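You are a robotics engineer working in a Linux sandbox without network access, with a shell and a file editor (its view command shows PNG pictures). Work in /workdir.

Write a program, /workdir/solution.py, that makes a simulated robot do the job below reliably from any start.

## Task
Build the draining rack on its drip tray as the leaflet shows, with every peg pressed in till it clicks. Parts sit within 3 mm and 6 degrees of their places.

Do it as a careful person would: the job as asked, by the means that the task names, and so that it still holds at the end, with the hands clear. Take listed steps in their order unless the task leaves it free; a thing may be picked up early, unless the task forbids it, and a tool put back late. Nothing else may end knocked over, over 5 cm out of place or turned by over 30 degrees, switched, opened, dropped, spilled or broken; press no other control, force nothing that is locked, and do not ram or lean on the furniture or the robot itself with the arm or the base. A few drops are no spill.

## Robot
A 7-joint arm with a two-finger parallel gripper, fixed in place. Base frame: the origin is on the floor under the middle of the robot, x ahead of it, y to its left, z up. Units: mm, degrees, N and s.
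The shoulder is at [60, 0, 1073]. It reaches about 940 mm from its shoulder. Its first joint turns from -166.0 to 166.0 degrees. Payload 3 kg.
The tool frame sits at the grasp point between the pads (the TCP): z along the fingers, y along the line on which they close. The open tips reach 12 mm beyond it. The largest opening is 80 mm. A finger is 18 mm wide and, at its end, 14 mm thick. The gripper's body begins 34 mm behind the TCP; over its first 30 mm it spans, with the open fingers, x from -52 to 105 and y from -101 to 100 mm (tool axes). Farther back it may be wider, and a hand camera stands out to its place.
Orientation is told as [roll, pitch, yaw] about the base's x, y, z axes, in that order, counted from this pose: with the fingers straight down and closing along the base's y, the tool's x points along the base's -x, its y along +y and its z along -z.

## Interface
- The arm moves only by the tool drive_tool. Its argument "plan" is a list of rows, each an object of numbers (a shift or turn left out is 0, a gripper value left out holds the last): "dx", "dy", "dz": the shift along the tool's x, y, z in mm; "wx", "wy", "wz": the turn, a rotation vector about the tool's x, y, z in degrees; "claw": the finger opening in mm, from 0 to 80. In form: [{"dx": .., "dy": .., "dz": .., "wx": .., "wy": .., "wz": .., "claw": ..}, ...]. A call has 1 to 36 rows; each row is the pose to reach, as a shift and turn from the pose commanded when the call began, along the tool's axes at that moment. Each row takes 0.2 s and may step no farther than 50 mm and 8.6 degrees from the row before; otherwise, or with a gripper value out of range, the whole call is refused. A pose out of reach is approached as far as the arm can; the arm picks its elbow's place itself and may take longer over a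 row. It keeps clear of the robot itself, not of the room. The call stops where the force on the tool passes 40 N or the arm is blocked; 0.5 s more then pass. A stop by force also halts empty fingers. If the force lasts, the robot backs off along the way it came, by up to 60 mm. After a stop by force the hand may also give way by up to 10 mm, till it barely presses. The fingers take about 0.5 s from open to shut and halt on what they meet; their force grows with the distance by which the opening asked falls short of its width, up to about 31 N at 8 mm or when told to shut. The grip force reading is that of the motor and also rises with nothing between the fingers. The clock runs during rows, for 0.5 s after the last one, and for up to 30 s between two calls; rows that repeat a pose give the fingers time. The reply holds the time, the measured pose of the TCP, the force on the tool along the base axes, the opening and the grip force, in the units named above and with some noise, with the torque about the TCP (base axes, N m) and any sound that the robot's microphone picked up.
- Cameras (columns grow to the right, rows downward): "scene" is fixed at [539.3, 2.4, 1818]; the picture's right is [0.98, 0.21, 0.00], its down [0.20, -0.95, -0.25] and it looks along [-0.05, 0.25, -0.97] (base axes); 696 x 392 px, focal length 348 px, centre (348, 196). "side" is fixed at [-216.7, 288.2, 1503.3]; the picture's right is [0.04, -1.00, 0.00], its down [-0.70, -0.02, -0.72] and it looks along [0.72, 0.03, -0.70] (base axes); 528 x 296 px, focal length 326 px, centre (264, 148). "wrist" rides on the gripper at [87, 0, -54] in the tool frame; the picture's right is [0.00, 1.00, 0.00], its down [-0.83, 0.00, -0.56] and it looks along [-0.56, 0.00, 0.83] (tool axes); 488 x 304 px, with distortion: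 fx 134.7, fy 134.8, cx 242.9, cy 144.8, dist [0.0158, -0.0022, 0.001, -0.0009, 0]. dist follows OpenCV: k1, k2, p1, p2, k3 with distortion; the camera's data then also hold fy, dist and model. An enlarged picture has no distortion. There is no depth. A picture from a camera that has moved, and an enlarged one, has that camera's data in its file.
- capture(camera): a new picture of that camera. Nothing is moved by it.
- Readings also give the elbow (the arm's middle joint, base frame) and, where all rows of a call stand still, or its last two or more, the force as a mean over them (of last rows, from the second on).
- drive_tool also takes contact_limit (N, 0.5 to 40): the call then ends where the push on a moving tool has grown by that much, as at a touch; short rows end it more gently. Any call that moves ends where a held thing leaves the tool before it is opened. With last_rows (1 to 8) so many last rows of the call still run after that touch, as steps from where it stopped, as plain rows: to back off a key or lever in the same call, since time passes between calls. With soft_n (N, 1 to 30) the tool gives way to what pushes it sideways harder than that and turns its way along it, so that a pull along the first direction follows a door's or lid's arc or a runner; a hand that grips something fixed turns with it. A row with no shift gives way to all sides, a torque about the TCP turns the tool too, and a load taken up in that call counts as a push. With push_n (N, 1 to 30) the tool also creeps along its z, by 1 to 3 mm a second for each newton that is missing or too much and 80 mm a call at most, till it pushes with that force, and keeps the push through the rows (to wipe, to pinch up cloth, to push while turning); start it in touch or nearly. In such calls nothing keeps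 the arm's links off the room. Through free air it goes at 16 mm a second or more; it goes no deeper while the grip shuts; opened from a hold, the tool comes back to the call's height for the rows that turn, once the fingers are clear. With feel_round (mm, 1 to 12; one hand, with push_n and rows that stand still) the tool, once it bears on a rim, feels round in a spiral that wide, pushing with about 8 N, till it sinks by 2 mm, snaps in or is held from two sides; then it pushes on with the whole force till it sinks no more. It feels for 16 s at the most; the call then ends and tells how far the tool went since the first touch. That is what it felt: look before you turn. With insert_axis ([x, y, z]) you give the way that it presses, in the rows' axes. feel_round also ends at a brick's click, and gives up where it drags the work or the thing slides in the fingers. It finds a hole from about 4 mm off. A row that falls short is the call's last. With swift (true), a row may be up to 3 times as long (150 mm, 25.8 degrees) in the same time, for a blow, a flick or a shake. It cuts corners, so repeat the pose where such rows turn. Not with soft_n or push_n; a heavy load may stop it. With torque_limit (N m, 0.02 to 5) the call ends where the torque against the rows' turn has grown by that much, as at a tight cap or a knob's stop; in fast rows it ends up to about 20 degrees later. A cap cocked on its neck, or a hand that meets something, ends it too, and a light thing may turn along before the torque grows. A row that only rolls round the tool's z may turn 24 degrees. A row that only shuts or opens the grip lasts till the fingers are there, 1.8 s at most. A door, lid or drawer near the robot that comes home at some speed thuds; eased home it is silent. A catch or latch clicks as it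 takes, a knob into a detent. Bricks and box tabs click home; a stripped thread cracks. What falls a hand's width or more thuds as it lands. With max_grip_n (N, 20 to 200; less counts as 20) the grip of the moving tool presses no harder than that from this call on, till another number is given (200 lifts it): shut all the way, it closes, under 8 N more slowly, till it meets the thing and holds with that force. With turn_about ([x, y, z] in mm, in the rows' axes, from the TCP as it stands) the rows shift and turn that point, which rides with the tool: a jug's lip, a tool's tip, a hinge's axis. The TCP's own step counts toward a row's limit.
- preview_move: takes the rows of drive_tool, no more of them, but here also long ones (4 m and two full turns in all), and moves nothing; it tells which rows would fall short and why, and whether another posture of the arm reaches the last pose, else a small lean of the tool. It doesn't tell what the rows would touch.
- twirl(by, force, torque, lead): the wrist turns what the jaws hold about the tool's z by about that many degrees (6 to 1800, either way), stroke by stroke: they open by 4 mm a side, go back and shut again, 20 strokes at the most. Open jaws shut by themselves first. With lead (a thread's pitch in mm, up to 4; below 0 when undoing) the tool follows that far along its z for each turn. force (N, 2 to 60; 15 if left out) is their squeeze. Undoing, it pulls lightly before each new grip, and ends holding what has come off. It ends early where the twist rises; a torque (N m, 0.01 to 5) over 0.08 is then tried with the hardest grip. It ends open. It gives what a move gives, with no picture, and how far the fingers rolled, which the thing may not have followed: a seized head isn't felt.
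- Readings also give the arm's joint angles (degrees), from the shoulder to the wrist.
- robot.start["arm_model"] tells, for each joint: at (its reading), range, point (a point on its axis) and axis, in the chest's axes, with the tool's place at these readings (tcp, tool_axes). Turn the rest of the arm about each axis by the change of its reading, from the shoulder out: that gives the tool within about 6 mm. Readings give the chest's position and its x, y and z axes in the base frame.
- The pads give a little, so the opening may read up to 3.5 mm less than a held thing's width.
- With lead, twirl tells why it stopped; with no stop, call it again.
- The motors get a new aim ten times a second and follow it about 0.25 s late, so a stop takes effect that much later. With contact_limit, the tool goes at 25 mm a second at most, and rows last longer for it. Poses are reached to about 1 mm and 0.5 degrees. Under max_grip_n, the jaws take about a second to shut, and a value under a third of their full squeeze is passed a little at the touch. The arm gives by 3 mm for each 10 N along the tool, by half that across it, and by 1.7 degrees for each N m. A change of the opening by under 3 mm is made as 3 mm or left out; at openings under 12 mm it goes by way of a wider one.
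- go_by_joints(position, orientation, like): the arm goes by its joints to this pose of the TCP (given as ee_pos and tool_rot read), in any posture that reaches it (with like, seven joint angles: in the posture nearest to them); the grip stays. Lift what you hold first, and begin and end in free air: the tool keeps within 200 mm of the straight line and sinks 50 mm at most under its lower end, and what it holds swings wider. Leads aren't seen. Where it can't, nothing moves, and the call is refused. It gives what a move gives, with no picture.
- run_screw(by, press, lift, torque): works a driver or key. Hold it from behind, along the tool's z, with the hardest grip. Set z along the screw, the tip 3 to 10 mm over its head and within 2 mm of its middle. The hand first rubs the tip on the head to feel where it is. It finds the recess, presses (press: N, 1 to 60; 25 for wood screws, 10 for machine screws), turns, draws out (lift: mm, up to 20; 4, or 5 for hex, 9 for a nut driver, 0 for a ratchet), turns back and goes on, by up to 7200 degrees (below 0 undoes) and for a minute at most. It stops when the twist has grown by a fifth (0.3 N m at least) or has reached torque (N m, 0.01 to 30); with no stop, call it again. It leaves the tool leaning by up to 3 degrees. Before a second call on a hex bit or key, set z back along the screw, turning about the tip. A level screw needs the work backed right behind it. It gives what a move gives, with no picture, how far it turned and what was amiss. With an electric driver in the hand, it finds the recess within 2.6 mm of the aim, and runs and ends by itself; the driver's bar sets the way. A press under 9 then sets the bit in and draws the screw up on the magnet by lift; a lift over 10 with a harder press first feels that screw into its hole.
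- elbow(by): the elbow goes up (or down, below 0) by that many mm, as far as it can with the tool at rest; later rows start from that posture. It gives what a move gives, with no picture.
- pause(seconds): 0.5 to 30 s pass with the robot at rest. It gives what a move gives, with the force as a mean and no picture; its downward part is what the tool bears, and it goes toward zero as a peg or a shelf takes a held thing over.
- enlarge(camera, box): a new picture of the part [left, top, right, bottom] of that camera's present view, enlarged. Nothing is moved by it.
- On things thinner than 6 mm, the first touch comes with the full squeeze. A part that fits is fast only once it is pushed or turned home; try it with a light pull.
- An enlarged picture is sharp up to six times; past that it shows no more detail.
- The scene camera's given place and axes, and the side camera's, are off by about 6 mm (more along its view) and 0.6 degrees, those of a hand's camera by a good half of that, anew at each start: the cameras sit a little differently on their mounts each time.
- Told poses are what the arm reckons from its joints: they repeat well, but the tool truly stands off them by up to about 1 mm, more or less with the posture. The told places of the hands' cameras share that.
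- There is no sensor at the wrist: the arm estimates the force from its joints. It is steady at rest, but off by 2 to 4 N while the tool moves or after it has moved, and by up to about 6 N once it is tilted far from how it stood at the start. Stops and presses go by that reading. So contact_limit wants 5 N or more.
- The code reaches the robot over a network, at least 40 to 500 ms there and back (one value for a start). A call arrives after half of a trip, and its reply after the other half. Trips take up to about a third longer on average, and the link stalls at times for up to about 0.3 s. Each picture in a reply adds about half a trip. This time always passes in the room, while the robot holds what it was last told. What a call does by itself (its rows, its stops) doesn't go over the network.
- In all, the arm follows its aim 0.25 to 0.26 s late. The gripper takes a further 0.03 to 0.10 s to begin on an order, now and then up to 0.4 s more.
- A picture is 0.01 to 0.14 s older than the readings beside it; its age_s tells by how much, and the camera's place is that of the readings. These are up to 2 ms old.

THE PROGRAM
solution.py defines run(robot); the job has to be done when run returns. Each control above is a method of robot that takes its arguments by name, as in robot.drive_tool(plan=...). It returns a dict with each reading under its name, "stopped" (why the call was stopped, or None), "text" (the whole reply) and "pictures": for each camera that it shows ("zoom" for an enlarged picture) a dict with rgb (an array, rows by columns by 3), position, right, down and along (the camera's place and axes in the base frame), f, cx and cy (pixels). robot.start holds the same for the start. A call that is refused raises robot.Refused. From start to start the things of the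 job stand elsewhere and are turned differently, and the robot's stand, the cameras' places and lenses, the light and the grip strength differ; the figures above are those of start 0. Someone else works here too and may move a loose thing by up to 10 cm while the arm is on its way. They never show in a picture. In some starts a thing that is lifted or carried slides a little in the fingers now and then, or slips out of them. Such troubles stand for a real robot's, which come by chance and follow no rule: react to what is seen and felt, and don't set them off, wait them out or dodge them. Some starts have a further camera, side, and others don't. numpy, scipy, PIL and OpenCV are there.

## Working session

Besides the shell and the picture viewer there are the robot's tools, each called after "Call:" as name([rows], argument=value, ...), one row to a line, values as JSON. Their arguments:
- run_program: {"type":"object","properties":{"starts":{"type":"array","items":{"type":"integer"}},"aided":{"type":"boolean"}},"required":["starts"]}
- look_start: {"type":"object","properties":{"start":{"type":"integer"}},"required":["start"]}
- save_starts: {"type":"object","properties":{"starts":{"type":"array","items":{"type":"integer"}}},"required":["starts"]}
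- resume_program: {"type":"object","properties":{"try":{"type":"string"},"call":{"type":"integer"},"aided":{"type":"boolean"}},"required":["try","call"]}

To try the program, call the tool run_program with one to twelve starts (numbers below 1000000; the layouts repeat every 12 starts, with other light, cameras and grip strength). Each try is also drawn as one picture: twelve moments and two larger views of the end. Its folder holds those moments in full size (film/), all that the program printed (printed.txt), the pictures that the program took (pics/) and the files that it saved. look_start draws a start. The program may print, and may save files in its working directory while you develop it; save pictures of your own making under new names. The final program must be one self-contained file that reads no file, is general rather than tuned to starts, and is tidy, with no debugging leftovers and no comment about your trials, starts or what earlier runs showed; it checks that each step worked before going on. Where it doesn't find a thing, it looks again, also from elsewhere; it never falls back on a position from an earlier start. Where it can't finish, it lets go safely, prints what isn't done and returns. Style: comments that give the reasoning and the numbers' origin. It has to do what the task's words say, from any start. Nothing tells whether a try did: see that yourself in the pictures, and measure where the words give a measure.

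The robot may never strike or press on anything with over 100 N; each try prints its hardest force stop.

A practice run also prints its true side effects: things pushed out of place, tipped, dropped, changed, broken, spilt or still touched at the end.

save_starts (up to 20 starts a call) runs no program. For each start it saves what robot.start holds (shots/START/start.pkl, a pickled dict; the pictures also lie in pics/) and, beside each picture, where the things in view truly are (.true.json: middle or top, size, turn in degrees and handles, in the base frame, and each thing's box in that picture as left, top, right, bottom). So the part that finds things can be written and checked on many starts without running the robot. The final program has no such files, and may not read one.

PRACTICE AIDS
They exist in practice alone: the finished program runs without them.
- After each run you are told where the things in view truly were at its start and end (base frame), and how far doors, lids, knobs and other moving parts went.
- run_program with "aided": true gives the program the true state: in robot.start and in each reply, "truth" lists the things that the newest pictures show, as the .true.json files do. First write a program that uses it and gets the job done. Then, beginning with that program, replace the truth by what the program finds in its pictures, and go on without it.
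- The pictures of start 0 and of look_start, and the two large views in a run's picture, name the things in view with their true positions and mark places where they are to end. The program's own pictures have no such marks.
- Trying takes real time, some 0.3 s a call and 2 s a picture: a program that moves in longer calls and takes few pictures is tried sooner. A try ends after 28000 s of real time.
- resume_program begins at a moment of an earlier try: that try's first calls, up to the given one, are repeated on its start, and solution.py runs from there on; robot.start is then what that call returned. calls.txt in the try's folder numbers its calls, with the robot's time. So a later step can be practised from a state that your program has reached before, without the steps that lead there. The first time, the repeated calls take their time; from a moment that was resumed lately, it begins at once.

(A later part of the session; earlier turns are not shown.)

```bash
cd /workdir; cat src/p4_vision.py
```

```text
# --------------------------------------------------------------------------------------------- vision

# Each material is a line in the plane of log(red / green) and log(green / blue), from glare to deep
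# shade, with the tray taken as white. They were read off wrist pictures under varied light.
MATERIALS = {
    "board": [(0.09, 0.00), (0.24, 0.20)],
    "table": [(-0.17, 0.12), (-0.13, 0.03), (-0.05, -0.02)],
    "dark": [(0.00, 0.00), (0.00, -0.08)],  # all that is grey; of that only the dark counts
    "green": [(-0.40, 0.13), (-0.90, 0.22)],
    "pale wood": [(0.01, 0.10), (0.10, 0.22), (0.20, 0.29), (0.32, 0.52)],
    "red wood": [(0.27, 0.27), (0.40, 0.42), (0.50, 0.60)],
}


def sigmoid(x):
    return 0.5 + 0.5 * np.tanh(x / 2)


def sample(image, pixels):
    """The image's values at a two-dimensional array of pixel places."""
    pixels = pixels.astype(np.float32)
    return cv2.remap(image, pixels[..., 0], pixels[..., 1], cv2.INTER_LINEAR, borderMode=cv2.BORDER_REPLICATE)


class Camera:
    """What is learnt about a camera: how it truly sits against its told pose, and its colour cast."""

    def __init__(self):
        self.mount, self.white = pose(), np.full(3, 215.0)


class View:
    """An enlarged, so undistorted, picture; for the wrist camera with the tool's pose and opening."""

    def __init__(self, picture, camera, tool=None, opening=None):
        self.rgb = picture["rgb"].astype(np.float32)
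        self.size = np.array(self.rgb.shape[1::-1])
        self.f, self.centre = picture["f"], np.array([picture["cx"], picture["cy"]]) - 0.5
        self.told = frame([picture["right"], picture["down"], picture["along"]], picture["position"])
        self.camera, self.tool, self.opening = camera, tool, opening
        self.depths, self.likeness = None, {}

    @property
    def pose(self):
        return self.told @ self.camera.mount

    def project(self, points):
        """Pixels of points in the camera's frame."""
        return self.centre + self.f * points[..., :2] / np.maximum(points[..., 2:], 1)

    def cells(self, points, border=0):
        """The row and column of each point, and whether it lies in the picture."""
        pixels = self.project(points)
        inside = ((pixels >= border) & (pixels <= self.size - 1 - border)).all(-1) & (points[..., 2] > 10)
        pixels = np.clip(pixels + 0.5, 0, self.size - 1).astype(int)
        return (pixels[..., 1], pixels[..., 0]), inside

    def cover(self, parts=()):
        """Notes for each pixel how far off the hand or one of these parts is there."""
        body = HAND.skin(3)
        hand = np.vstack([both_fingers(FINGER.skin(1.5), self.opening), body[body[:, 0] < 30]])
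        points = np.vstack([apply(self.tool, hand)] + [apply(p.pose, p.kind.shape.skin(1.5)) for p in parts])
        points = apply(inv(self.pose), points)
        cells, inside = self.cells(points)
        depths = np.full(self.rgb.shape[:2], np.inf, np.float32)
        np.minimum.at(depths, (cells[0][inside], cells[1][inside]), points[inside, 2])
        size = 2 * int(self.f / 110) + 3  # closes the gaps between the points, from 100 mm on
        self.depths = cv2.erode(depths, np.ones((size, size), np.uint8))

    def like(self, colour):
        """How much each pixel looks like this material, from 0 to 1."""
        if not self.likeness:
            white = self.camera.white
            logs = np.log(cv2.GaussianBlur(self.rgb, (0, 0), 0.8) * (white[1] / white).astype(np.float32) + 4)
            tint = (logs[..., 0] - logs[..., 1]) + 1j * (logs[..., 1] - logs[..., 2])
            gaps = {}
            for name, line in MATERIALS.items():
                line = [complex(*point) for point in line]
                gaps[name] = np.min([abs(tint - a - (b - a) * np.clip(((tint - a) / (b - a)).real, 0, 1))
                                     for a, b in zip(line, line[1:])], axis=0)
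            for name, gap in gaps.items():
                rival = np.min([g for other, g in gaps.items() if other != name], axis=0)
                self.likeness[name] = sigmoid((rival - gap) / 0.02).astype(np.float32)
            self.likeness["dark"] *= sigmoid((np.log(0.5 * white[1]) - logs[..., 1]) / 0.12)
            washed_out = sigmoid((self.rgb[..., :2].min(2) - 247) / 2)  # glare leaves pale wood no colour
            self.likeness["pale wood"] = np.maximum(self.likeness["pale wood"], 0.6 * washed_out)
        return self.likeness[colour]


def outline(view, shape, T):
    """Points about 3 pixels apart on the visible edges of a shape at the pose T in the camera's frame.

    Gives the points in the shape's frame, their outward normals in the picture and their inner colours.
    """
    eye = inv(T)[:3, 3]
    loops = [(corners, colour, False) for corners, colour in zip(shape.pieces, shape.colours)]
    loops += [(corners, colour, True) for corners, facing, colour in shape.marks
              if angle(facing, (eye - corners[0]) / norm(eye - corners[0])) < 78]
    body = np.zeros(view.rgb.shape[:2], np.uint8)
    found = [(np.zeros((0, 3)), np.zeros((0, 2)), np.zeros(0, object), np.zeros(0, bool))]
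    for corners, colour, is_mark in loops:
        seen = apply(T, corners)
        if seen[:, 2].min() < 5:
            continue
        pixels = view.project(seen)
        a = cv2.convexHull(pixels.astype(np.float32), returnPoints=False)[:, 0]
        if not is_mark:
            cv2.fillConvexPoly(body, np.round(pixels[a] * 16).astype(np.int32), 1, shift=4)
        b = np.roll(a, -1)
        sides = pixels[b] - pixels[a]
        lengths = norm(sides, axis=1) + 1e-9
        ends = np.cumsum(lengths)
        along = np.arange(1.5, ends[-1], 3)
        i = np.searchsorted(ends, along)
        near, far = (ends[i] - along) / seen[a[i], 2], (along - ends[i] + lengths[i]) / seen[b[i], 2]
        points = corners[a[i]] + (corners[b[i]] - corners[a[i]]) * (far / (near + far))[:, None]
        normals = sides[i, ::-1] * (1, -1) / lengths[i, None]
        found.append((points, normals, np.full(len(i), colour, object), np.full(len(i), is_mark)))
    points, normals, colours, marked = (np.concatenate(column) for column in zip(*found))
    seen = apply(T, points)
    cells, keep = view.cells(seen, border=5)
    beyond, _ = view.cells(seen + np.c_[normals, np.zeros(len(seen))] * seen[:, 2:] * 2.5 / view.f)
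    keep &= marked | (body[beyond] == 0)  # where two pieces meet there is no edge
    if view.depths is not None:
        keep &= view.depths[cells] > seen[:, 2] - 6
    return points[keep], normals[keep], colours[keep]


def edges(view, pixels, normals, colours, reach):
    """The four best edges within reach along each normal: their offsets in pixels and their strengths."""
    steps = np.arange(-int(reach) - 3, int(reach) + 3.1, 0.5)
    lines = pixels[:, None] + steps[:, None] * normals[:, None]
    sideways = (normals[:, ::-1] * (1, -1))[:, None]
    profile = sum(sample(view.rgb, lines + k * sideways) for k in (-1, 0, 1)) / 3
    slope = 2 * gaussian_filter1d(profile, 1.8, axis=1, order=1)
    steep = norm(slope, axis=2)
    strength = np.tanh(norm(slope / (profile + 25), axis=2) / 0.08)
    for colour in set(colours) - {None}:  # an edge counts more where the part's own colour ends
        mine = colours == colour
        ending = -2 * gaussian_filter1d(sample(view.like(colour), lines[mine]), 3, axis=1, order=1)
        strength[mine] *= 0.4 + 0.6 * np.tanh(np.maximum(ending, -0.03) / 0.1)
    before, after = np.roll(steep, 1, 1), np.roll(steep, -1, 1)
    strength *= (steep >= before) & (steep > after) & (abs(steps) <= reach)
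    offsets = steps + np.clip(0.25 * (before - after) / (before - 2 * steep + after - 1e-6), -0.5, 0.5)
    best = np.argsort(-strength, axis=1)[:, :4]
    return np.take_along_axis(offsets, best, 1), np.take_along_axis(strength, best, 1)


@dataclass
class Match:
    values: np.ndarray
    support: float  # the share of the visible outline that lies on an edge of the picture
    length: int     # points on the visible outline
    detail: float   # as support, but ends and notches, which alone fix some value, count as much as long sides


def fit(scene, doubt, reaches):
    """Finds the values that lay outlines on the pictures' edges.

    scene(values) lists (view, shape, pose in that camera's frame). doubt is how far each value may be
    expected to lie from 0, and reaches how far edges are sought in each round, in mm.
    """
    doubt = np.array(doubt, float)
    values = np.zeros(len(doubt))
    for reach in reaches:
        varied = [scene(values + step) for step in 0.01 * np.eye(len(values))]
        found = []
        for k, (view, shape, T) in enumerate(scene(values)):
            points, normals, colours = outline(view, shape, T)
            if len(points) < 5:
                continue
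            seen = apply(T, points)
            pixels, scale = view.project(seen), view.f / np.median(seen[:, 2])
            slopes = [np.sum((view.project(apply(other[k][2], points)) - pixels) * normals, 1) / 0.01
                      for other in varied]
            span = np.clip(reach * scale, 2.5, 40)
            found.append((np.transpose(slopes), *edges(view, pixels, normals, colours, span),
                          np.full(len(points), span), np.full(len(points), max(1.0, 0.6 * scale))))
        if not found:
            return Match(values, 0.0, 0, 0.0)
        slopes, offsets, strengths, spans, slack = (np.concatenate(column) for column in zip(*found))
        step, rows = np.zeros(len(values)), np.arange(len(slopes))
        for share in (0.8, 0.6, 0.45, 0.35, 0.3, 0.3):  # each point trusts the strong edge near the fit so far
            misses = offsets - (slopes @ step)[:, None]
            weights = strengths / (1 + (misses / (share * spans[:, None])) ** 2) ** 2
            choice = weights.argmax(1)
            weighted = slopes.T * weights[rows, choice] / 4  # neighbours err alike: taken as 2 pixels each
            step = np.linalg.solve(weighted @ slopes + np.diag(doubt ** -2),
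                                   weighted @ offsets[rows, choice] - values / doubt ** 2)
        values = values + step
    misses = offsets - (slopes @ step)[:, None]
    hits = np.max(np.minimum(1, strengths / 0.3) * (abs(misses) < slack[:, None]), axis=1)
    leverage = np.sum(slopes @ inv(slopes.T @ slopes + np.diag(doubt ** -2)) * slopes, 1)
    return Match(values, hits.mean(), len(hits), np.average(hits, weights=leverage + 1e-9))


def freedom(T, shifts, turns):
    """Six steps for nudged(): these shifts along T's axes and these turns about them."""
    return block_diag(T[:3, :3].T * np.array(shifts)[:, None], T[:3, :3].T * np.array(turns)[:, None])


def looseness(kind, T, size):
    """Steps that each move the part's outline by about size; a long part slides more easily lengthwise."""
    half = np.vstack(kind.shape.pieces).max(0)
    radii = np.sqrt(np.sum(half ** 2) - half ** 2)
    return freedom(T, size * np.maximum(1, half / 35), np.minimum(2 * size, np.degrees(size / radii)))


def fit_pose(views, shape, guess, steps, reaches=(4, 2.5, 1.5, 1)):
    """Fits a pose that may differ from the guess by about one of each of the steps."""
    steps = steps[steps.any(1)]
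    cameras, count = [inv(view.pose) for view in views], len(steps)
    # The arm's told poses are up to 1 mm off, so each of several views may shift a little on its own.
    play = 0.4 * (len(views) > 1)

    def scene(values):
        T = nudged(guess, values[:count] @ steps)
        shifts = pose(play * values[count:].reshape(-1, 2) @ (X, Y))
        return [(view, shape, shift @ camera @ T) for view, camera, shift in zip(views, cameras, shifts)]

    match = fit(scene, np.ones(count + 2 * len(views)), reaches)
    return nudged(guess, match.values[:count] @ steps), match


def contrast(views, shape, T, tries, gap):
    """For poses near T: how unlike the picture is gap mm inside and outside the outline, from 0 to 1."""
    total, count = np.zeros(len(tries)), 40  # what shows only a short piece of outline counts for less
    for view in views:
        camera = inv(view.pose)
        points, normals, colours = outline(view, shape, camera @ T)
        if len(points) < 5:
            continue
        every = len(points) // 120 + 1
        points, normals, colours = points[::every], normals[::every], colours[::every]
        seen = apply(camera @ tries, points)
        pixels = view.project(seen)
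        across = normals * np.clip(gap * view.f / np.median(seen[..., 2]), 1.5, 15)
        inner, outer = sample(view.rgb, pixels - across), sample(view.rgb, pixels + across)
        strength = np.tanh(norm((inner - outer) / ((inner + outer) / 2 + 25), axis=2) / 0.4)
        for colour in set(colours) - {None}:
            mine, like = colours == colour, view.like(colour)
            ending = sample(like, (pixels - across)[:, mine]) - sample(like, (pixels + across)[:, mine])
            strength[:, mine] = 0.3 * strength[:, mine] + 0.7 * ending
        total, count = total + every * strength.sum(1), count + every * len(points)
    return total / count


def grope(views, shape, T, steps):
    """Homes in on a pose from several steps off, by ever closer random tries. Gives it with its contrast."""
    rng = np.random.default_rng(0)
    for size in (1.5, 1.2, 1, 0.8, 0.6, 0.4, 0.25):
        moves = rng.normal(0, size, (250, len(steps))) @ steps
        scores = contrast(views, shape, T, nudged(T, moves), 3.5 * size)
        T = nudged(T, moves[np.argsort(-scores)[:8]].mean(0))
    return T, contrast(views, shape, T, T[None], 1.5)[0]


def shown(views, colour, points):
    """The colour's likeness summed over the views at these points, and how many views see each one."""
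    total = count = 0
    for view in views:
        cells, inside = view.cells(apply(inv(view.pose).astype(np.float32), points.astype(np.float32)))
        inside &= view.depths[cells] > 1e6  # what a known thing may account for is left out
        total, count = total + view.like(colour)[cells] * inside, count + inside
    return total, count


def evidence(views, kind, poses):
    """How much more of its colours the views show on the part than round it, for a stack of poses."""
    score = 0
    for colour, on, off in kind.probes:
        total, count = shown(views, colour, apply(poses, np.vstack([on, off])))
        share = (total + 0.05) / (count + 0.25)  # a point that no view sees counts as 0.2
        score = score + share[:, :len(on)].mean(1) - 0.6 * share[:, len(on):].mean(1)
    return score / len(kind.probes)


def candidates(views, kind, room, near=None):
    """Poses in which the views may show such a part, each with its contrast, the likeliest first."""
    grid = np.mgrid[-620:720:6, -260:300:6, :1]
    spots = grid.reshape(3, -1).T.astype(float)
    spots[:, 2] = room.solid[room.cells(spots)]
    wanted = True if near is None else norm(apply(room.tray, spots)[:, :2] - near[:2], axis=1) < 160
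    colour, on, _ = kind.probes[0]
    middle, skin = pose(-on.mean(0)), spread(kind.shape.skin(3), 60)
    found = []
    for rest, _ in kind.rests:
        turned = rest @ middle
        places = spots - kind.shape.lowest(turned) * Z
        total, seen = shown(views, colour, apply(room.tray, places))
        share = (total / (seen + 0.5)).reshape(grid.shape[1:3])
        # No part is over 55 wide: a wider patch of its colour is furniture. Thin lines are colour fringes.
        share = cv2.morphologyEx(share, cv2.MORPH_TOPHAT, np.ones((11, 11), np.uint8))
        share = cv2.GaussianBlur(share, (0, 0), 1).ravel() * wanted
        best = np.argsort(-share)[:700]
        best = best[share[best] > 0.15]
        if not len(best):
            continue
        yaws = [0] if kind.is_round and abs(rest[2, 2]) > 0.9 else np.arange(0, 360, 7)
        poses = room.tray @ (pose(places[best, None], np.multiply.outer(yaws, Z)) @ turned).reshape(-1, 4, 4)
        poses = raised(poses, -room.lift(poses, skin))
        scores = np.concatenate([evidence(views, kind, part) for part in np.array_split(poses, len(yaws) // 8 + 1)])
        for _ in range(4):
            if scores.max() > 0.15:
                T = poses[scores.argmax()]
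                scores[norm((poses - T)[:, :3, 3], axis=1) < 30] = 0
                T, score = grope(views, kind.shape, T, looseness(kind, T, 3.5))
                if -8 < room.lift(T, skin) < 8:  # it neither floats nor sinks
                    found.append((T, score))
    return sorted(found, key=lambda item: -item[1])


def lookalikes(kind, T):
    """Poses that look much like T: a bar rolled onto another face, the divider with its fins turned."""
    if kind is DIVIDER:
        return T @ about(Z, (0, 30, 60))
    return T[None] if kind.is_round else T @ about(X, (0, 90, 180, 270))


def laid_flat(kind, T, room):
    """The nearest pose in which the part rests flat on the table, the board or the tray's floor."""
    ups = np.array([(rest @ symmetry)[2, :3] for rest, _ in kind.rests for symmetry in kind.symmetries])
    up = T[:3, :3] @ ups[np.argmax(ups @ T[2, :3])]
    flat = nudged(T, np.r_[0, 0, 0, swing(up, Z)])
    gaps = room.tray[2, 3] + np.array([TABLE_Z, BOARD_Z, 0]) - kind.shape.lowest(flat)
    return raised(flat, gaps[abs(gaps).argmin()])


def measure(views, kind, guess, room):
    """The exact pose of a loose part from close views, and how well it matches."""
    shape, skin = kind.shape, kind.shape.skin(4)
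    groped, _ = grope(views, shape, guess, looseness(kind, guess, 2.5))
    fits = [fit_pose(views, shape, T, looseness(kind, T, 2)) for T in lookalikes(kind, groped)]
    # A pose that floats or sinks by more than the pictures' error is unlikely.
    scores = [match.support - np.clip(abs(room.lift(T, skin)) - 3, 0, 8) / 40 for T, match in fits]
    # Pictures tell tilt and height least well. So a pose that rests flat wins if it fits about as well.
    for T in (*lookalikes(kind, guess), fits[np.argmax(scores)][0]):
        flat = laid_flat(kind, T, room)
        flat, _ = grope(views, shape, flat, looseness(kind, flat, 2.5) * (1, 1, 0, 0, 0, 1))
        fits.append(fit_pose(views, shape, flat, np.diag((2, 2, 0.3, 0, 0, 2)), (2.5, 1.5, 1)))
        scores.append(fits[-1][1].support + 0.06)
    T, match = fits[np.argmax(scores)]
    sunk = -room.lift(T, skin)
    return raised(T, sunk * (0 < sunk < 3)), match


def measure_hold(view, kind, expected):
    """The pose of a part in the fingers, where it can only slide and turn flat between the pads."""
    x, y, z = view.tool[:3, :3].T
    lever = np.cross(np.radians(y), (expected - view.tool)[:3, 3])
    slips = np.array([np.r_[x, 0, 0, 0], np.r_[z, 0, 0, 0], np.r_[lever, y]])
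    play = np.array([np.r_[0.3 * y, 0, 0, 0], np.r_[0, 0, 0, 0.3 * x], np.r_[0, 0, 0, 0.3 * z],
                     np.r_[0, 0, 0, expected[:3, 2] * 3 * (kind is DIVIDER)]])
    best = fit_pose([view], kind.shape, expected, 0.7 * np.vstack([slips, play]), (3, 2, 1.5, 1))
    if best[1].detail > 0.72:
        return best
    # It may have slid. One picture can be read in several ways, so a larger slip must fit better.
    top = best[1].detail + 0.08
    for slip in itertools.product((-4, 0, 4), (-5, 0, 5, 10), (-12, -6, 0, 6, 12)):
        T, match = fit_pose([view], kind.shape, nudged(expected, slip @ slips), np.vstack([2 * slips, play]), (3, 2, 1))
        score = match.detail - (norm((T - expected)[:3, 3]) + norm(turn_of(T @ inv(expected)))) / 150
        if score > top:
            best, top = (T, match), score
    return best


def match_tray(view, around, span, cell, margin, yaws, heights):
    """Slides a plan of the tray and its surroundings over the picture, as seen from above.

    Tries each yaw and floor height within span of the point around. Gives the likeness and the pose.
    """
    (u0, u1), (v0, v1) = TRAY_AREA
    corner = np.array([u0 - margin[0], v0 - margin[1]])
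    v, u = np.mgrid[corner[1]:v1 + margin[1]:cell, corner[0]:u1 + margin[0]:cell]
    plan = np.full(u.shape + (2,), (-0.14, -0.15), np.float32)  # redness and brightness against the tray's
    plan[HeightMap.within(u, v, BOARD_AREA)] = 0.21, -0.7
    plan[HeightMap.within(u, v, TRAY_AREA)] = 0, 0
    green = np.round((FITTINGS.skin(3)[:, :2] - corner) / cell).astype(int)
    plan[green[:, 1], green[:, 0]] = -0.4, -0.6
    plan[np.hypot(u - RING[0], v - RING[1]) < 27] = 0, 0
    logs = np.log(cv2.GaussianBlur(view.rgb, (0, 0), 1) + 4)
    channels = [logs[..., 0] - logs[..., 1], np.ascontiguousarray(logs[..., 1])]
    rows, columns = (n + 2 * int(span / cell) for n in u.shape)
    grid = np.stack([*np.mgrid[:rows, :columns][::-1], np.zeros((rows, columns))], -1) * cell
    grid[..., :2] += corner - int(span / cell) * cell
    best = (-1, None)
    for yaw, height in itertools.product(yaws, heights):
        T = pose((*around[:2], height), yaw * Z)
        pixels = view.project(apply(inv(view.pose) @ raised(T, RIM_Z), grid))
        likeness = sum(weight * cv2.matchTemplate(sample(channel, pixels), plan[..., k].copy(), cv2.TM_CCOEFF_NORMED)
                       for k, (channel, weight) in enumerate(zip(channels, (0.7, 0.3))))
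        _, peak, _, where = cv2.minMaxLoc(likeness)
        if peak > best[0]:
            best = (peak, T @ pose((*((np.array(where) - int(span / cell)) * cell), 0)))
    return best


def pad_edges(opening):
    """Two sharp edges of each black pad, on the camera's side: its tip and its back."""
    lines = both_fingers(np.array([(9, 2.5, 9.4), (9, 7.5, 9.4), (9, 9.2, 0), (9, 9.2, 8)]), opening)
    return Shape([], None, [(line, X, None) for line in lines.reshape(4, 2, 3)])


def calibrate(views, pad_views, tray):
    """Fits the tray's pose and the wrist camera's mount together; the pads tie the camera to the tool."""
    pads = [(view, pad_edges(view.opening)) for view in pad_views]
    camera = views[0].camera
    for stage, reaches in ((views, (10, 8, 6, 4, 3)), (None, (5, 3, 2, 1.5, 1, 1))):
        mount = camera.mount

        def scene(values):
            undo = inv(mount @ pose(values[:3], values[3:6]))
            T = nudged(tray, np.r_[values[6:9], 0, 0, values[9]])
            return ([(view, FITTINGS, undo @ inv(view.told) @ T) for view in views]
                    + [(view, shape, undo @ inv(view.told) @ view.tool) for view, shape in pads if not stage])

        match = fit(scene, (3, 3, 5, 0.5, 0.5, 0.5, 10, 10, 15, 3), reaches)
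        camera.mount = mount @ pose(match.values[:3], match.values[3:6])
        tray = nudged(tray, np.r_[match.values[6:9], 0, 0, match.values[9]])
    return tray, match


def tray_white(views, tray):
    """The colour of the bare tray, leaving out what is overexposed."""
    floor = apply(tray, np.mgrid[-60:61:6, -80:81:6, :1].reshape(3, -1).T)
    colours = []
    for view in views:
        cells, inside = view.cells(apply(inv(view.pose), floor))
        colours.append(view.rgb[cells][inside])
    colours = np.vstack(colours)
    limit = max(245, np.percentile(colours.max(1), 10))
    return np.median(colours[colours.max(1) <= limit], axis=0)


def is_there(views, shape, T, match):
    """True fits rest on edges for over 0.7 of the outline and have a contrast over 0.55; false ones far less."""
    return match.length > 25 and match.support > 0.62 and contrast(views, shape, T, T[None], 1.5)[0] > 0.3
```

```bash
cd /workdir; cat src/p5_job.py
```

```text
# ------------------------------------------------------------------------------------------------ job

@dataclass(eq=False)
class Part:
    kind: Kind
    pose: np.ndarray
    seat: np.ndarray = None  # set once it has been put in its place


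class Job:
    BENCH_Z = 750  # about the height of the bench; the tray's own is then measured
    # An empty hand travels this high over the tray: above the tallest part, even one that was moved.
    SAFE_HEIGHT = 165
    # Shifts away from the robot, the smallest first, for a pose in free air that is too far or too near.
    DETOURS = np.array(sorted(range(-400, 201, 20), key=abs))

    # A peg's tapered tip finds a hole from 1.5 off: these rings of aims cover 5 mm, along the tool's x first.
    TAPS = np.array([(0, 0)] + [radius * about(Z, yaw)[:2, 0] for radius, step in ((2.1, 60), (3.9, 30))
                                for yaw in sorted(range(0, 360, step), key=lambda yaw: abs((yaw + 90) % 180 - 90))])

    def __init__(self, robot):
        self.robot, self.arm = robot, Arm(robot)
        self.camera = Camera()
        self.lens = robot.start["pictures"]["wrist"]
        self.eye = inv(self.arm.pose) @ View(self.lens, self.camera).told  # in the tool's frame
        self.tray, self.parts = None, []
        self.load = None  # the held part and its pose in the tool's frame
        self.rng = np.random.default_rng(0)

    def others(self, part):
        return [other for other in self.parts if other is not part]

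    def room(self, without=None):
        return HeightMap(self.tray, self.others(without))

    # ---- moving and looking

    def travel(self, goal, claw=None):
        """Up, across and down: as low as is safe with a part, so that one that slips doesn't fall far."""
        arm = self.arm
        height = 0
        if self.tray is not None:
            openings = np.linspace(arm.width, arm.width if claw is None else claw, 3)
            points = [HAND.skin(12), *both_fingers(FINGER.skin(7), openings)]
            if self.load:
                points.append(apply(self.load[1], self.load[0].kind.shape.skin(8)))
            else:
                height = self.tray[2, 3] + self.SAFE_HEIGHT
            way = np.vstack([arm.pose[None], arm.path(goal, 12, 4)])
            room = self.room(self.load and self.load[0])
            height = max(height, np.max(way[:, 2, 3] + 15 - room.clearance(way, np.vstack(points), 20)))
        (*rise, top), (*descent, over) = self.climb(arm.pose, height), self.climb(goal, height)
        for via in (*rise, top)[1:]:
            arm.go(via)
        arm.go(over, claw)
        for via in descent[::-1]:
            arm.go(via)

    def climb(self, T, height):
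        """The way from T straight up to this height. If that is out of reach, it bends after 100 mm."""
        if height < T[2, 3] + 1:
            return [T]
        top = raised(T, height - T[2, 3])
        if height < T[2, 3] + 100 or np.isfinite(self.arm.solve(top[None])[1][0]):
            return [T, top]
        outward = about(Z, self.arm.bearing(top[:3, 3]))[:3, 0]
        return [T, raised(T, 100), self.arm.eased(pose(np.outer(self.DETOURS, outward)) @ top)]

    def shoot(self, points=None):
        """A wrist picture from where the hand is: of all that it sees, or closed in on these points."""
        size = np.array(self.lens["rgb"].shape[1::-1])
        middle, share = size / 2, 1
        if points is not None:
            seen = apply(inv(self.arm.pose @ self.eye), points)
            pixels = (self.lens["cx"], self.lens["cy"]) + self.lens["f"] * seen[:, :2] / np.maximum(seen[:, 2:], 10)
            low, high = np.clip(pixels.min(0) - 14, 0, size), np.clip(pixels.max(0) + 14, 0, size)
            share = np.clip(np.max((high - low) / size), 1 / 4, 1)
            middle = np.clip((low + high) / 2, share * size / 2, size - share * size / 2)
        box = np.r_[middle - share * size / 2, middle + share * size / 2]
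        reply = self.robot.enlarge(camera="wrist", box=[int(round(edge)) for edge in box])
        return View(reply["pictures"]["zoom"], self.camera, self.arm.pose, self.arm.width)

    def hover(self, point, height, ahead=0, aside=0, yaw=0, lean=0, claw=80):
        """Takes the hand over a point, the camera on the robot's side; or as near to that as it can."""
        bearing = self.arm.bearing(point)
        shifts = self.DETOURS
        offsets = np.c_[ahead + shifts, np.full(len(shifts), aside), height + np.maximum(-shifts, 0) / 3]
        poses = pose(point, bearing * Z) @ pose(offsets, yaw * Z) @ about(Y, -lean) @ DOWN
        if self.tray is not None:
            hand = np.vstack([HAND.skin(12), both_fingers(FINGER.skin(7), claw)])
            short = np.maximum(30 - self.room().clearance(poses, hand, 30),
                               self.tray[2, 3] + self.SAFE_HEIGHT - poses[:, 2, 3])
            poses = raised(poses, np.maximum(short, 0))
        self.travel(self.arm.eased(poses), claw)

    def look(self, part, T, yaw=0):
        """Two close views, 110 mm apart, of a part that is thought to be at T."""
        corners = apply(T, np.vstack(part.kind.shape.pieces))
        top = np.r_[T[:2, 3], corners[:, 2].max()]
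        offsets = corners - top
        radii = norm(offsets[:, :2], axis=1)
        facing = about(Z, self.arm.bearing(top))[:3, :3]
        # Views from along a lying part would tell little of its height: they are taken across it.
        across = np.cross(Z, offsets[radii.argmax()]) / radii.max() if radii.max() > 35 else facing[:, 1]
        nearer = 1 if (self.arm.pose[:3, 3] - top) @ across > 0 else -1
        views = []
        for side in (nearer, -nearer):
            ahead, aside, _ = 55 * side * across @ facing
            self.hover(top, 85 + 0.7 * radii.max(), ahead, aside, yaw)
            views.append(self.shoot(corners))
            views[-1].cover(self.others(part))
        return views

    # ---- finding things

    def find_tray(self):
        """Finds the tray from the ceiling, then from above it, and calibrates the wrist camera on it."""
        arm, middle = self.arm, np.array([[np.mean(TRAY_AREA[0]), 0, 0]])
        for swivel in (0, -70, 70):  # the arm may hide too much: then it swings aside
            if swivel:
                aside = about(Z, arm.bearing(arm.pose[:3, 3]) + swivel)
                self.travel(pose(arm.shoulder) @ aside @ pose((400, 0, 50)) @ DOWN)
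            size = self.robot.start["pictures"]["scene"]["rgb"].shape
            view = View(self.robot.enlarge(camera="scene", box=[0, 0, size[1], size[0]])["pictures"]["zoom"], Camera())
            axis = view.pose[:3, 2]
            centre = view.pose[:3, 3] + axis * (self.BENCH_Z - view.pose[2, 3]) / axis[2]
            likeness, rough = match_tray(view, centre, 600, 8, (330, 130), range(0, 360, 5), [self.BENCH_Z])
            if likeness < 0.45:
                continue
            centre = apply(rough, middle)[0]
            self.hover(centre, 300, ahead=-40)
            wide = self.shoot()
            yaws = turn_of(rough)[2] + np.add.outer((0, 180), range(-8, 9, 2)).ravel()
            likeness, tray = match_tray(wide, centre, 130, 3, (40, 40), yaws, self.BENCH_Z + np.arange(-48, 49, 8))
            if likeness < 0.65:
                continue
            self.tray = tray
            # Views from different distances, sides and leans tell the camera's errors from the tray's place.
            centre, corners = apply(tray, middle)[0], apply(tray, np.vstack(FITTINGS.pieces))
            views, pad_views = [self.shoot(corners)], []
            for height, ahead, yaw, lean in ((200, -70, 0, 25), (200, -20, 80, 0), (200, -20, -80, 0), (180, 30, 0, -22)):
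                self.hover(centre, height, ahead, yaw=yaw, lean=lean)
                views.append(self.shoot(corners))
            for opening in (30, 70):  # leaning back, the camera has the white tray behind the pads
                self.hover(tray[:3, 3], 130, ahead=-45, lean=-22, claw=opening)
                pad_views.append(self.shoot(apply(arm.pose, both_fingers(FINGER.skin(7), opening))))
            self.camera.white = tray_white(views, tray)
            self.tray, match = calibrate(views, pad_views, tray)
            if match.support > 0.7:
                return
            self.tray, self.camera.mount = None, pose()
        raise Trouble("the tray was not found")

    def survey(self, spots, yaw=0):
        """Wide views from high over these places in the tray's frame."""
        views = []
        for spot in apply(self.tray, np.array(spots, float)):
            self.hover(spot, 290, ahead=-50, yaw=yaw)
            views.append(self.shoot(apply(pose(spot, self.arm.bearing(spot) * Z),
                                          block((-200, 230), (-280, 280), (0,)))))
        return views

    def survey_bench(self, again=False):
        along = np.arange(-420, 600, 190) + 95 * again
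        if norm(self.arm.pose[:3, 3] - apply(self.tray, 600 * X[None])) < 600:
            along = along[::-1]
        return self.survey([(u, 40 if again else -30, 0) for u in along], yaw=40 * again)

    def confirm(self, part, guess):
        """Looks closely where the part may be, and takes its pose from that if it is there."""
        room, views = self.room(part), self.look(part, guess)
        T, match = measure(views, part.kind, guess, room)
        if 0.55 < match.support < 0.76:  # in doubt: glare and shadows fall differently from another side
            views += self.look(part, T, yaw=60)
            T, match = max((measure(views, part.kind, start, room) for start in (guess, T)),
                           key=lambda item: item[1].support)
        twin = any(other.kind is part.kind and norm((other.pose - T)[:3, 3]) < 10 for other in self.others(part))
        if twin or not is_there(views, part.kind.shape, T, match):
            return False
        part.pose = T
        return True

    def search(self, part, views, near=None):
        for view in views:
            view.cover(self.others(part))
        found = candidates(views, part.kind, self.room(part), near)
        return any(self.confirm(part, T) for T, score in found[:3] if score > 0.3)

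    def locate(self, part):
        """Finds a part afresh: where it was last, then round there, then all over the bench, twice."""
        if self.confirm(part, part.pose):
            return
        last = part.pose[:3, 3]
        spot = apply(inv(self.tray), last[None])[0] * (1, 1, 0)
        if not (self.search(part, self.survey([spot - 80 * X, spot + 80 * X]), last)
                or self.search(part, self.survey_bench()) or self.search(part, self.survey_bench(again=True))):
            raise Trouble("it was not found")

    def find_parts(self):
        """Pegs are looked for in their holder when their turn comes; all other parts lie anywhere."""
        for kind, rows, half in ((PEG, HOLDER_PLATE_V, 40), (TALL_PEG, [HOLDER_TALL_V], 65)):
            self.parts += [Part(kind, self.tray @ pose((u, v, BOARD_Z + half))) for v in rows for u in HOLDER_U]
        missing = [POT, DIVIDER, RAIL, RAIL, BEARER, BEARER]
        for again in (False, True):
            views = self.survey_bench(again)
            for kind in list(missing):
                part = Part(kind, None)
                if self.search(part, views):
                    self.parts.append(part)
                    missing.remove(kind)
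            if not missing:
                return
        raise Trouble("not found: " + ", ".join(kind.name for kind in missing))

    def notice_changes(self, part):
        """Loose parts nearby that are no longer where they were are found again, so as not to hit them."""
        view = self.shoot()
        for other in self.others(part):
            if other.seat is None and not other.kind.clicks and norm((other.pose - part.pose)[:3, 3]) < 330:
                view.cover(self.others(other))
                T, match = fit_pose([view], other.kind.shape, other.pose, np.diag((2.0, 2, 0, 0, 0, 1)), (4, 3))
                if match.length > 25 and match.support < 0.45:
                    self.locate(other)

    # ---- handling

    def take(self, part, plan):
        arm, shape, room = self.arm, part.kind.shape, self.room(part)
        run_up = Planner(arm, room).run_up(plan.pick, plan.opening)
        start = pose(run_up) @ plan.pick
        # A last look, with the finger tips clear of the part: it may have been moved meanwhile.
        above = raised(start, max(0, apply(part.pose, shape.skin(8))[:, 2].max() + 25 - start[2, 3]))
        self.travel(above, plan.opening)
        view = self.shoot(apply(part.pose, shape.skin(8)))
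        view.cover(self.others(part))
        T, match = fit_pose([view], shape, part.pose, np.diag((2.0, 2, 0.3, 0.3, 0.3, 1)))
        if match.length > 40 and (match.support < 0.5 or norm((T - part.pose)[:3, 3]) > 4):
            raise Trouble("it is no longer where it was")
        if above[2, 3] > start[2, 3] + 1 and arm.slide((start - arm.pose)[:3, 3], 10):
            raise Trouble("the hand met something")
        arm.settle(start)
        if arm.slide(-run_up, 10) and norm((arm.pose - plan.pick)[:3, 3]) > 3:
            arm.slide(run_up / 2)
            raise Trouble("the fingers met something")
        if room.lift(plan.pick, both_fingers(FINGER.skin(7), plan.opening)) < 1.5 and not arm.state["stopped"]:
            arm.slide(-3 * Z, 6, stride=1)  # a thin part that lies flat needs the tips right down on the bench
        arm.grip(0)
        if not plan.width - 3.5 < arm.width < plan.width + 2:  # the pads give by up to 3.5
            arm.grip(plan.opening)
            raise Trouble("the fingers did not close on it as they should")
        arm.holding, self.load = True, (part, plan.in_hand)

    def check_hold(self):
        """Sees how the part truly sits in the fingers."""
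        part, in_hand = self.load
        expected = self.arm.pose @ in_hand
        view = self.shoot(apply(expected, part.kind.shape.skin(8)))
        view.cover()
        T, match = measure_hold(view, part.kind, expected)
        self.load = part, inv(view.tool) @ T
        return match

    def line_up(self, target, height):
        """Carries the part to so high above a pose. Gives the tool's pose for having it there."""
        part = self.load[0]
        self.arm.slide(25 * Z)  # slowly out of whatever it stands in; the holder is 20 deep
        self.travel(raised(target @ inv(self.load[1]), height + 12))
        self.check_hold()
        tool = target @ inv(self.load[1])
        opening = np.array([self.arm.width + 6])
        if not np.isfinite(Planner(self.arm, self.room(part)).rate(raised(tool, 2)[None], opening)[0]):
            raise Trouble("it has slid too far in the fingers")
        if norm(turn_of(tool @ inv(self.arm.pose))) > 5:
            self.travel(raised(tool, height + 12))
        self.arm.settle(raised(tool, height))
        return tool

    def let_go(self, opening):
        arm, (part, in_hand) = self.arm, self.load
        if arm.push > 6:  # the arm gives by 0.3 mm for each newton, and would spring down
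            arm.slide(0.3 * (arm.push - 3) * Z)
        part.pose, self.load = arm.pose @ in_hand, None
        arm.grip(opening)
        arm.slide(Planner(arm, self.room(part)).run_up(arm.pose, opening))

    def put_down(self, target):
        """Stands or lays the part on the board, lowering it till it touches."""
        self.line_up(target, 10)
        self.arm.slide(-18 * Z, 6, stride=3)
        self.let_go(min(80, self.arm.width + 24))

    def lower(self, tool, limit):
        """Lowers the hand toward this pose till it touches. Tells how far above the pose it stopped."""
        self.arm.slide((tool[2, 3] - 4 - self.arm.pose[2, 3]) * Z, limit, stride=5)
        return self.arm.pose[2, 3] - tool[2, 3]

    def set_in(self, seat):
        """Lowers a part that fits loosely into its seat, feeling for the way in if it meets an edge."""
        arm, entry = self.arm, self.load[0].kind.entry
        for _ in range(3):
            tool = self.line_up(seat, entry + 7)
            proud = self.lower(tool, 8)
            if proud > 3:
                arm.drive([pose()] * 5, push_n=10, feel_round=6, insert_axis=(-arm.pose[2, :3]).tolist())
                proud = self.lower(tool, 10) if arm.push < 5 else arm.pose[2, 3] - tool[2, 3]
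            if proud < 3:
                return self.let_go(min(80, arm.width + Planner.RELEASE))
            arm.slide(max(0, entry - 15 - proud) * Z)
        raise Trouble("it would not go in")

    def find_hole(self, seat):
        """Taps a peg's tip round the aim till it sinks. Rubbing it round would tilt it in the fingers."""
        arm, entry = self.arm, self.load[0].kind.entry
        tool = self.line_up(seat, entry + 5)
        for offset in self.TAPS @ about(Z, turn_of(tool @ DOWN)[2])[:3, :2].T:
            arm.settle(raised(pose(offset) @ tool, entry + 5))
            proud = self.lower(tool, 8)
            if proud < entry - 6:  # it first meets resistance 5 short of its seat
                return
            arm.slide((entry + 5 - proud) * Z)
        raise Trouble("its hole was not found")

    def press_home(self):
        """A peg clicks at about 15 N. Steps of 3 mm add 10 N at most, and push straighter than push_n."""
        arm = self.arm
        for _ in range(8):
            if arm.clicked or arm.push > 26:
                break
            arm.slide(-3 * Z)
        home = arm.clicked or arm.push > 26
        self.let_go(min(80, arm.width + Planner.RELEASE))
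        if not home:
            raise Trouble("it did not click")

    def is_seated(self, part, seat):
        """Whether the part is seen, from any of three sides, within the task's 3 mm and 6 degrees of its seat."""
        shape = DIVIDER_TOP if part.kind is DIVIDER else part.kind.shape
        for yaw in (0, 60, -60):
            views = self.look(part, seat, yaw)
            # Pictures tell height least well: it counts as seated unless a freer fit is clearly better.
            T, match = fit_pose(views, shape, seat, np.diag((1.5, 1.5, 0.1, 0.4, 0.4, 1)), (2.5, 1.5, 1))
            high, high_match = fit_pose(views, shape, raised(seat, 3), np.diag((1.5, 1.5, 3, 2, 2, 1)))
            if high_match.support > match.support + 0.08:
                T, match = high, high_match
            if is_there(views, shape, T, match):
                part.pose = T
                if norm((T - seat)[:3, 3]) < 3 and angle(T[:3, 2], Z) < 5:
                    return True
        return False

    def free_hand(self):
        """After trouble: puts a held part down on the nearest free spot, or else right where it is."""
        if self.load and self.arm.holding:
            part, in_hand = self.load
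            part.pose = self.arm.pose @ in_hand
            try:
                self.put_down(Planner(self.arm, self.room(part)).parking(part, in_hand, self.arm.width))
            except Trouble:
                if self.arm.holding:
                    self.arm.slide((self.tray[2, 3] + TABLE_Z - self.arm.pose[2, 3]) * Z, 6)
                    self.let_go(min(80, self.arm.width + 24))
        if self.load:  # it fell, somewhere under the hand
            part, in_hand = self.load
            T = self.arm.pose @ in_hand
            part.pose, self.load = raised(T, -self.room(part).lift(T, part.kind.shape.skin(8))), None

    def fit(self, part, seat):
        """Brings one part into its seat, by way of other poses if need be, and sees that it is there."""
        failures = 0
        for _ in range(12):
            try:
                self.locate(part)
                self.notice_changes(part)
                plan = Planner(self.arm, self.room(part)).plan(part, seat, self.rng if failures > 1 else None)
                self.take(part, plan)
                if not plan.final:
                    self.put_down(plan.target)
                    continue
                self.arm.clicked = False
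                if not part.kind.clicks:
                    self.set_in(plan.target)
                else:
                    # A peg that already stands in its hole isn't pulled out: the rail would come with it.
                    if norm((part.pose - seat)[:3, 3]) > 9:
                        self.find_hole(plan.target)
                    self.press_home()
                if self.is_seated(part, plan.target):
                    part.seat = plan.target
                    return
                raise Trouble("it is not seen in its place")
            except Trouble as trouble:
                print(f"{part.kind.name}: {trouble}")
                self.free_hand()
                failures += 1
                if failures == 6:
                    break
        raise Trouble(f"a {part.kind.name} could not be fitted")

    def place(self, kind, seat):
        """Fits the next part of a kind: upright ones first, which leaves room to turn the others over."""
        loose = [part for part in self.parts if part.kind is kind and part.seat is None]
        part = min(loose, key=lambda part: part.pose[2, 2] < 0.9)
        self.fit(part, seat)
        return part

    def build(self):
        """The leaflet's steps. Each seat is reckoned from the measured pose of what carries it."""
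        self.find_tray()
        self.find_parts()
        tray = self.tray

        def level(part):
            return pose(part.pose[:3, 3], turn_of(part.pose)[2] * Z)

        for u in (SEAT_U, -SEAT_U):
            self.place(BEARER, tray @ pose((u, 0, 13), 90 * Z))
        rails = [self.place(RAIL, tray @ pose((0, v, 25))) for v in (NOTCH_V, -NOTCH_V)]
        for rail in rails:
            for u in HOLES:
                self.place(PEG, level(rail) @ pose((u, 0, 38)))
        pot = self.place(POT, tray @ pose((*RING, 45)))
        self.place(DIVIDER, pose((*pot.pose[:2, 3], tray[2, 3] + 58), turn_of(tray)))
        for socket in SOCKETS:
            self.place(TALL_PEG, tray @ pose((*socket, 65)))


def run(robot):
    job = Job(robot)
    try:
        job.build()
        print("The rack is built.")
    except (Trouble, robot.Refused) as trouble:
        print(f"Stopped: {trouble}")
    try:
        job.free_hand()
        job.hover(job.tray[:3, 3], 300, ahead=-150)
    except (Trouble, robot.Refused) as trouble:
        print(f"Stopped: {trouble}")
```

```bash
cd /workdir; cat dev/tail.py dev/lib.py dev/ed.py
```

```text
# ======== development tail: logs what the program does (not part of the final program) ========
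import pickle as _pk, time as _tm, traceback as _tb, functools as _ft
np.set_printoptions(precision=1, suppress=True, linewidth=200)
_L = {'f': None, 'job': None, 'n': 0, 'truth': None, 'views': [], 'calls': 0}
def _log(*a): print('%3d %5.0f' % (_L['calls'], _L['job'].arm.state['clock']), *a, file=_L['f'], flush=True)
def _loc(T):
    tr = _L['job'].tray
    T = T if tr is None else inv(tr) @ T
    return '%s up%s' % (T[:3, 3], T[2, :3].round(2).tolist())
_NAMES = {'bearer': 'short bearer', 'rail': 'peg rail', 'plate peg': 'plate peg', 'tall peg': 'tall glass peg', 'pot': 'cutlery pot', 'divider': 'cutlery divider'}
def _err(kind, T):
    c = [t for t in _L['truth'] or [] if t['name'] == _NAMES[kind.name]]
    if not c: return ''
    t = min(c, key=lambda t: norm(T[:3, 3] - t['centre']))
    return 'ERR%s tilt %.0f/%.0f' % (T[:3, 3] - t['centre'], angle(T[:3, 2], Z), t['tilt'])
def _draw(views, shape, T, tag):
    ims = []
    for v in views:
        im = v.rgb.astype(np.uint8).copy(); Tc = inv(v.pose) @ T
        for q in v.project(apply(Tc, outline(v, shape, Tc)[0])): im[int(q[1] + .5), int(q[0] + .5)] = (255, 0, 255)
        ims.append(im)
    _L['n'] += 1; name = 'v%03d_%s' % (_L['n'], tag.replace(' ', ''))
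    cv2.imwrite(name + '.jpg', np.hstack(ims)[..., ::-1], [1, 92]); return name
class _Robot:
    def __init__(s, r): s._r = r; s.start = r.start; s.Refused = r.Refused
    def __getattr__(s, k):
        f = getattr(s._r, k)
        def g(**kw):
            r = f(**kw); _L['calls'] += 1
            if r.get('truth') is not None: _L['truth'] = r['truth']
            _L.setdefault('joints', []).append(r.get('joint angles'))
            if k == 'enlarge': _L['views'].append((_L['calls'], r['pictures']['zoom'], _L['job'].arm.pose, _L['job'].arm.width))
            if k == 'drive_tool':
                x = [l[:110] for l in r['text'].split('\n') if l.split(':')[0] not in ('clock','ee_pos','tool_rot','wrist_force','moment','width','grasp_force','joint angles','elbow','chest position','chest axes',"joints allow a turn about the tool's z of",'truth','mean force')]
                x = ['TOUCH' if 'changed by as much' in l else l for l in x]
                if x or abs(r['wrist_force'][2]) > 6: _log('      ', [o for o in kw if o != 'plan'], 'z', r['ee_pos'][2], 'F', r['wrist_force'], 'w', r['width'], x)
            return r
        return g
def _wrap(owner, name, after):
    f = owner[name] if isinstance(owner, dict) else getattr(owner, name)
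    @_ft.wraps(f)
    def g(*a, **k):
        r = f(*a, **k); after(r, *a); return r
    if isinstance(owner, dict): owner[name] = g
    else: setattr(owner, name, g)
def _there(r, views, shape, T, m):
    kind = [k for k in (BEARER, RAIL, PEG, TALL_PEG, POT, DIVIDER) if k.shape is shape or k is DIVIDER][0]
    _log('  see', kind.name, r, _loc(T), 's%.2f d%.2f n%d c%.2f' % (m.support, m.detail, m.length, contrast(views, shape, T, T[None], 1.5)[0]), _err(kind, T), _draw(views, shape, T, kind.name))
_wrap(globals(), 'is_there', _there)
_wrap(globals(), 'match_tray', lambda r, *a: _log('match %.2f' % r[0], r[1][:3, 3], turn_of(r[1])))
_wrap(globals(), 'calibrate', lambda r, v, *a: _log('calib', r[0][:3, 3], '%.2f s%.2f' % (turn_of(r[0])[2], r[1].support), v[0].camera.mount[:3, 3], turn_of(v[0].camera.mount), v[0].camera.white))
_wrap(globals(), 'candidates', lambda r, v, kind, *a: _log('cands', kind.name, [('%.2f' % s, (inv(_L['job'].tray) @ T)[:3, 3].round().astype(int).tolist()) for T, s in r[:4]]))
_wrap(Planner, 'plan', lambda r, s, part, *a: _log('PLAN', part.kind.name, 'lean %.0f>%.0f' % (angle(r.pick[:3, 2], -Z), angle((r.target @ inv(r.in_hand))[:3, 2], -Z)), 'grip', inv(r.in_hand)[:3, 3], 'open', r.opening, 'FINAL' if r.final else 'VIA', _loc(r.target)))
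_last = {}
_L['rec'] = []
_wrap(Job, 'shoot', lambda r, *a: setattr(r, 'call', _L['calls']))
def _rec(what):
    def f(r, views, kind, *a):
        _L['rec'].append(dict(what=what, calls=[v.call for v in views], kind=kind.name, guess=a[0] if what == 'measure' else None,
            parts=[(p.kind.name, p.pose) for p in _L['job'].parts], truth=[t for t in _L['truth'] or [] if t['name'] == _NAMES[kind.name]]))
    return f
_wrap(globals(), 'measure', _rec('measure')); _wrap(globals(), 'candidates', _rec('candidates'))
_fp = fit_pose
def fit_pose(views, shape, *a, **k):
    r = _fp(views, shape, *a, **k); _last['views'] = views; _last.setdefault('s', []).append('%.2f' % r[1].support); return r
_ch = Job.check_hold
def _check_hold(s):
    before = s.load[1]; _last['s'] = []; m = _ch(s); part, now = s.load; T = s.arm.pose @ now
    _log('  hold', 'd', (now - before)[:3, 3], turn_of(now @ inv(before)), 's%.2f d%.2f fits%d' % (m.support, m.detail, len(_last['s'])), 'n', m.length, 'w', s.arm.width, _err(part.kind, T), 'EXP' + _err(part.kind, s.arm.pose @ before)[3:], _draw(_last['views'], part.kind.shape, T, 'hold')); return m
Job.check_hold = _check_hold
_ti = Trouble.__init__
def _trouble(s, *a):
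    _ti(s, *a); _log('TROUBLE', a, _loc(_L['job'].arm.pose), _L['job'].arm.state['joint angles'], _last.get('s', [])[-1:])
Trouble.__init__ = _trouble
_ji = Job.__init__
def _job_init(s, r): _ji(s, r); _L['job'] = s
Job.__init__ = _job_init
_run = run
def run(robot):
    _L['f'] = open('log.txt', 'w'); t = _tm.time()
    try: _run(_Robot(robot))
    except Exception: _log(_tb.format_exc()); raise
    finally:
        j = _L['job']; _log('END real %.0f s, cpu %.0f s' % (_tm.time() - t, _tm.process_time()))
        _pk.dump(dict(joints=_L['joints'], rec=_L['rec'], views=_L['views'], tray=j.tray, mount=j.camera.mount, white=j.camera.white, parts=[(p.kind.name, p.pose) for p in j.parts]), open('dump.pkl', 'wb'))
# loads the sections as one module for offline tests
import types,glob,sys,pickle,json,time
import numpy as np
S=types.ModuleType('sol'); sys.modules['sol']=S
exec(compile(''.join(open(f).read() for f in sorted(glob.glob('/workdir/src/p[0-9]_*.py'))),'sol','exec'),S.__dict__)
globals().update({k:v for k,v in S.__dict__.items() if not k.startswith('__')})
np.set_printoptions(precision=2,suppress=True,linewidth=170)
ORG={0:(534.7,336.1),1:(463.7,477.1),2:(534.7,477.1),3:(534.7,477.1),4:(569.7,371.1),9:(569.7,371.1),5:(428.7,371.1),6:(534.7,407.1),7:(463.7,407.1),8:(569.7,442.1),10:(499.7,301.1),11:(499.7,301.1)}
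def true_tray(n): return pose((*ORG[n%12],752),-45*Z)
KIND={'short bearer':BEARER,'peg rail':RAIL,'plate peg':PEG,'tall glass peg':TALL_PEG,'cutlery pot':POT,'cutlery divider':DIVIDER}
def true_pose(t):
    T=pose(t['centre'],t['yaw']*Z); n=t['name']
    if t['tilt']==90: T=T@about(X,-90)
    elif t['tilt']==95: T=pose(t['centre'],-10*Z)@about(Y,95.5)@about(Z,45)
    elif t['tilt']==18: T=T@about(X,18)
    elif t['tilt']==11: T=T@about(Y,11)
    return T
def truths(n):
    th={}
    for f in glob.glob(f'/workdir/shots/{n%12}/pics/*.true.json'):
        for t in json.load(open(f))['things']: th[(t['name'],tuple(t['centre']))]=t
    return [t for t in th.values() if t['name'] in KIND]
class FakeRobot:
    def __init__(s,n): s.start=pickle.load(open(f'/workdir/shots/{n}/start.pkl','rb'))
def load8(n):
    sh=pickle.load(open(f'/workdir/runs/008_start{n}/shots.pkl','rb'))[0]; cam=Camera(); V={}
    for s in sh:
        V.setdefault(s['tag'],[]).append(View(s,cam if s['cam']=='wrist' else Camera(),frame(s['ee'][1].T,s['ee'][0]),s['width']))
    return V,cam
def draw(items,name='/workdir/dev/a.png',cols=3,w=480):
    ims=[]
    for view,things,*txt in items:
        k=w/view.size[0]; im=cv2.resize(view.rgb.astype(np.uint8),(w,int(w*.625)),interpolation=cv2.INTER_CUBIC); ky=int(w*.625)/view.size[1]
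        for shape,T in things:
            Tc=inv(view.pose)@T; p,_,_=outline(view,shape,Tc)
            for q in view.project(apply(Tc,p)): cv2.circle(im,(int((q[0]+.5)*k),int((q[1]+.5)*ky)),0,(255,0,255),1)
        if txt: cv2.putText(im,str(txt[0]),(4,14),0,.45,(255,0,0),1)
        ims.append(im)
    while len(ims)%cols: ims.append(np.zeros_like(ims[0]))
    cv2.imwrite(name,np.vstack([np.hstack(ims[i:i+cols]) for i in range(0,len(ims),cols)])[...,::-1])
def xyzr(T): return np.r_[T[:3,3],turn_of(T)]
def load_run(path):
    D=pickle.load(open(f'/workdir/runs/{path}/dump.pkl','rb')); cam=Camera(); cam.mount,cam.white=D['mount'],D['white']
    return {c:View(p,cam,T,w) for c,p,T,w in D['views']},D
def pegs(tray): return [Part(PEG,tray@pose((u,v,33))) for v in HOLDER_PLATE_V for u in HOLDER_U]+[Part(TALL_PEG,tray@pose((u,95,58))) for u in HOLDER_U]
def show(ims,cols=3,w=480,name='/workdir/dev/a.png'):
    out=[]
    for im in ims:
        if im.ndim==2: im=np.repeat(im[...,None]*255,3,2)
        out.append(cv2.resize(im.astype(np.uint8),(w,int(w*.625)),interpolation=cv2.INTER_AREA))
    while len(out)%cols: out.append(np.zeros_like(out[0]))
    cv2.imwrite(name,np.vstack([np.hstack(out[i:i+cols]) for i in range(0,len(out),cols)])[...,::-1])
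def sub(p,old,new,count=1):
    p='/workdir/'+p; s=open(p).read()
    assert s.count(old)>=1,(p,old)
    assert count!=1 or s.count(old)==1,('many',p,old)
    open(p,'w').write(s.replace(old,new))
def between(p,a,b,new):
    p='/workdir/'+p; s=open(p).read(); i=s.index(a); j=s.index(b,i+1) if b else len(s)
    open(p,'w').write(s[:i]+new+s[j:])
G,A,P,V,J='src/p1_geometry.py','src/p2_arm.py','src/p3_plan.py','src/p4_vision.py','src/p5_job.py'
```

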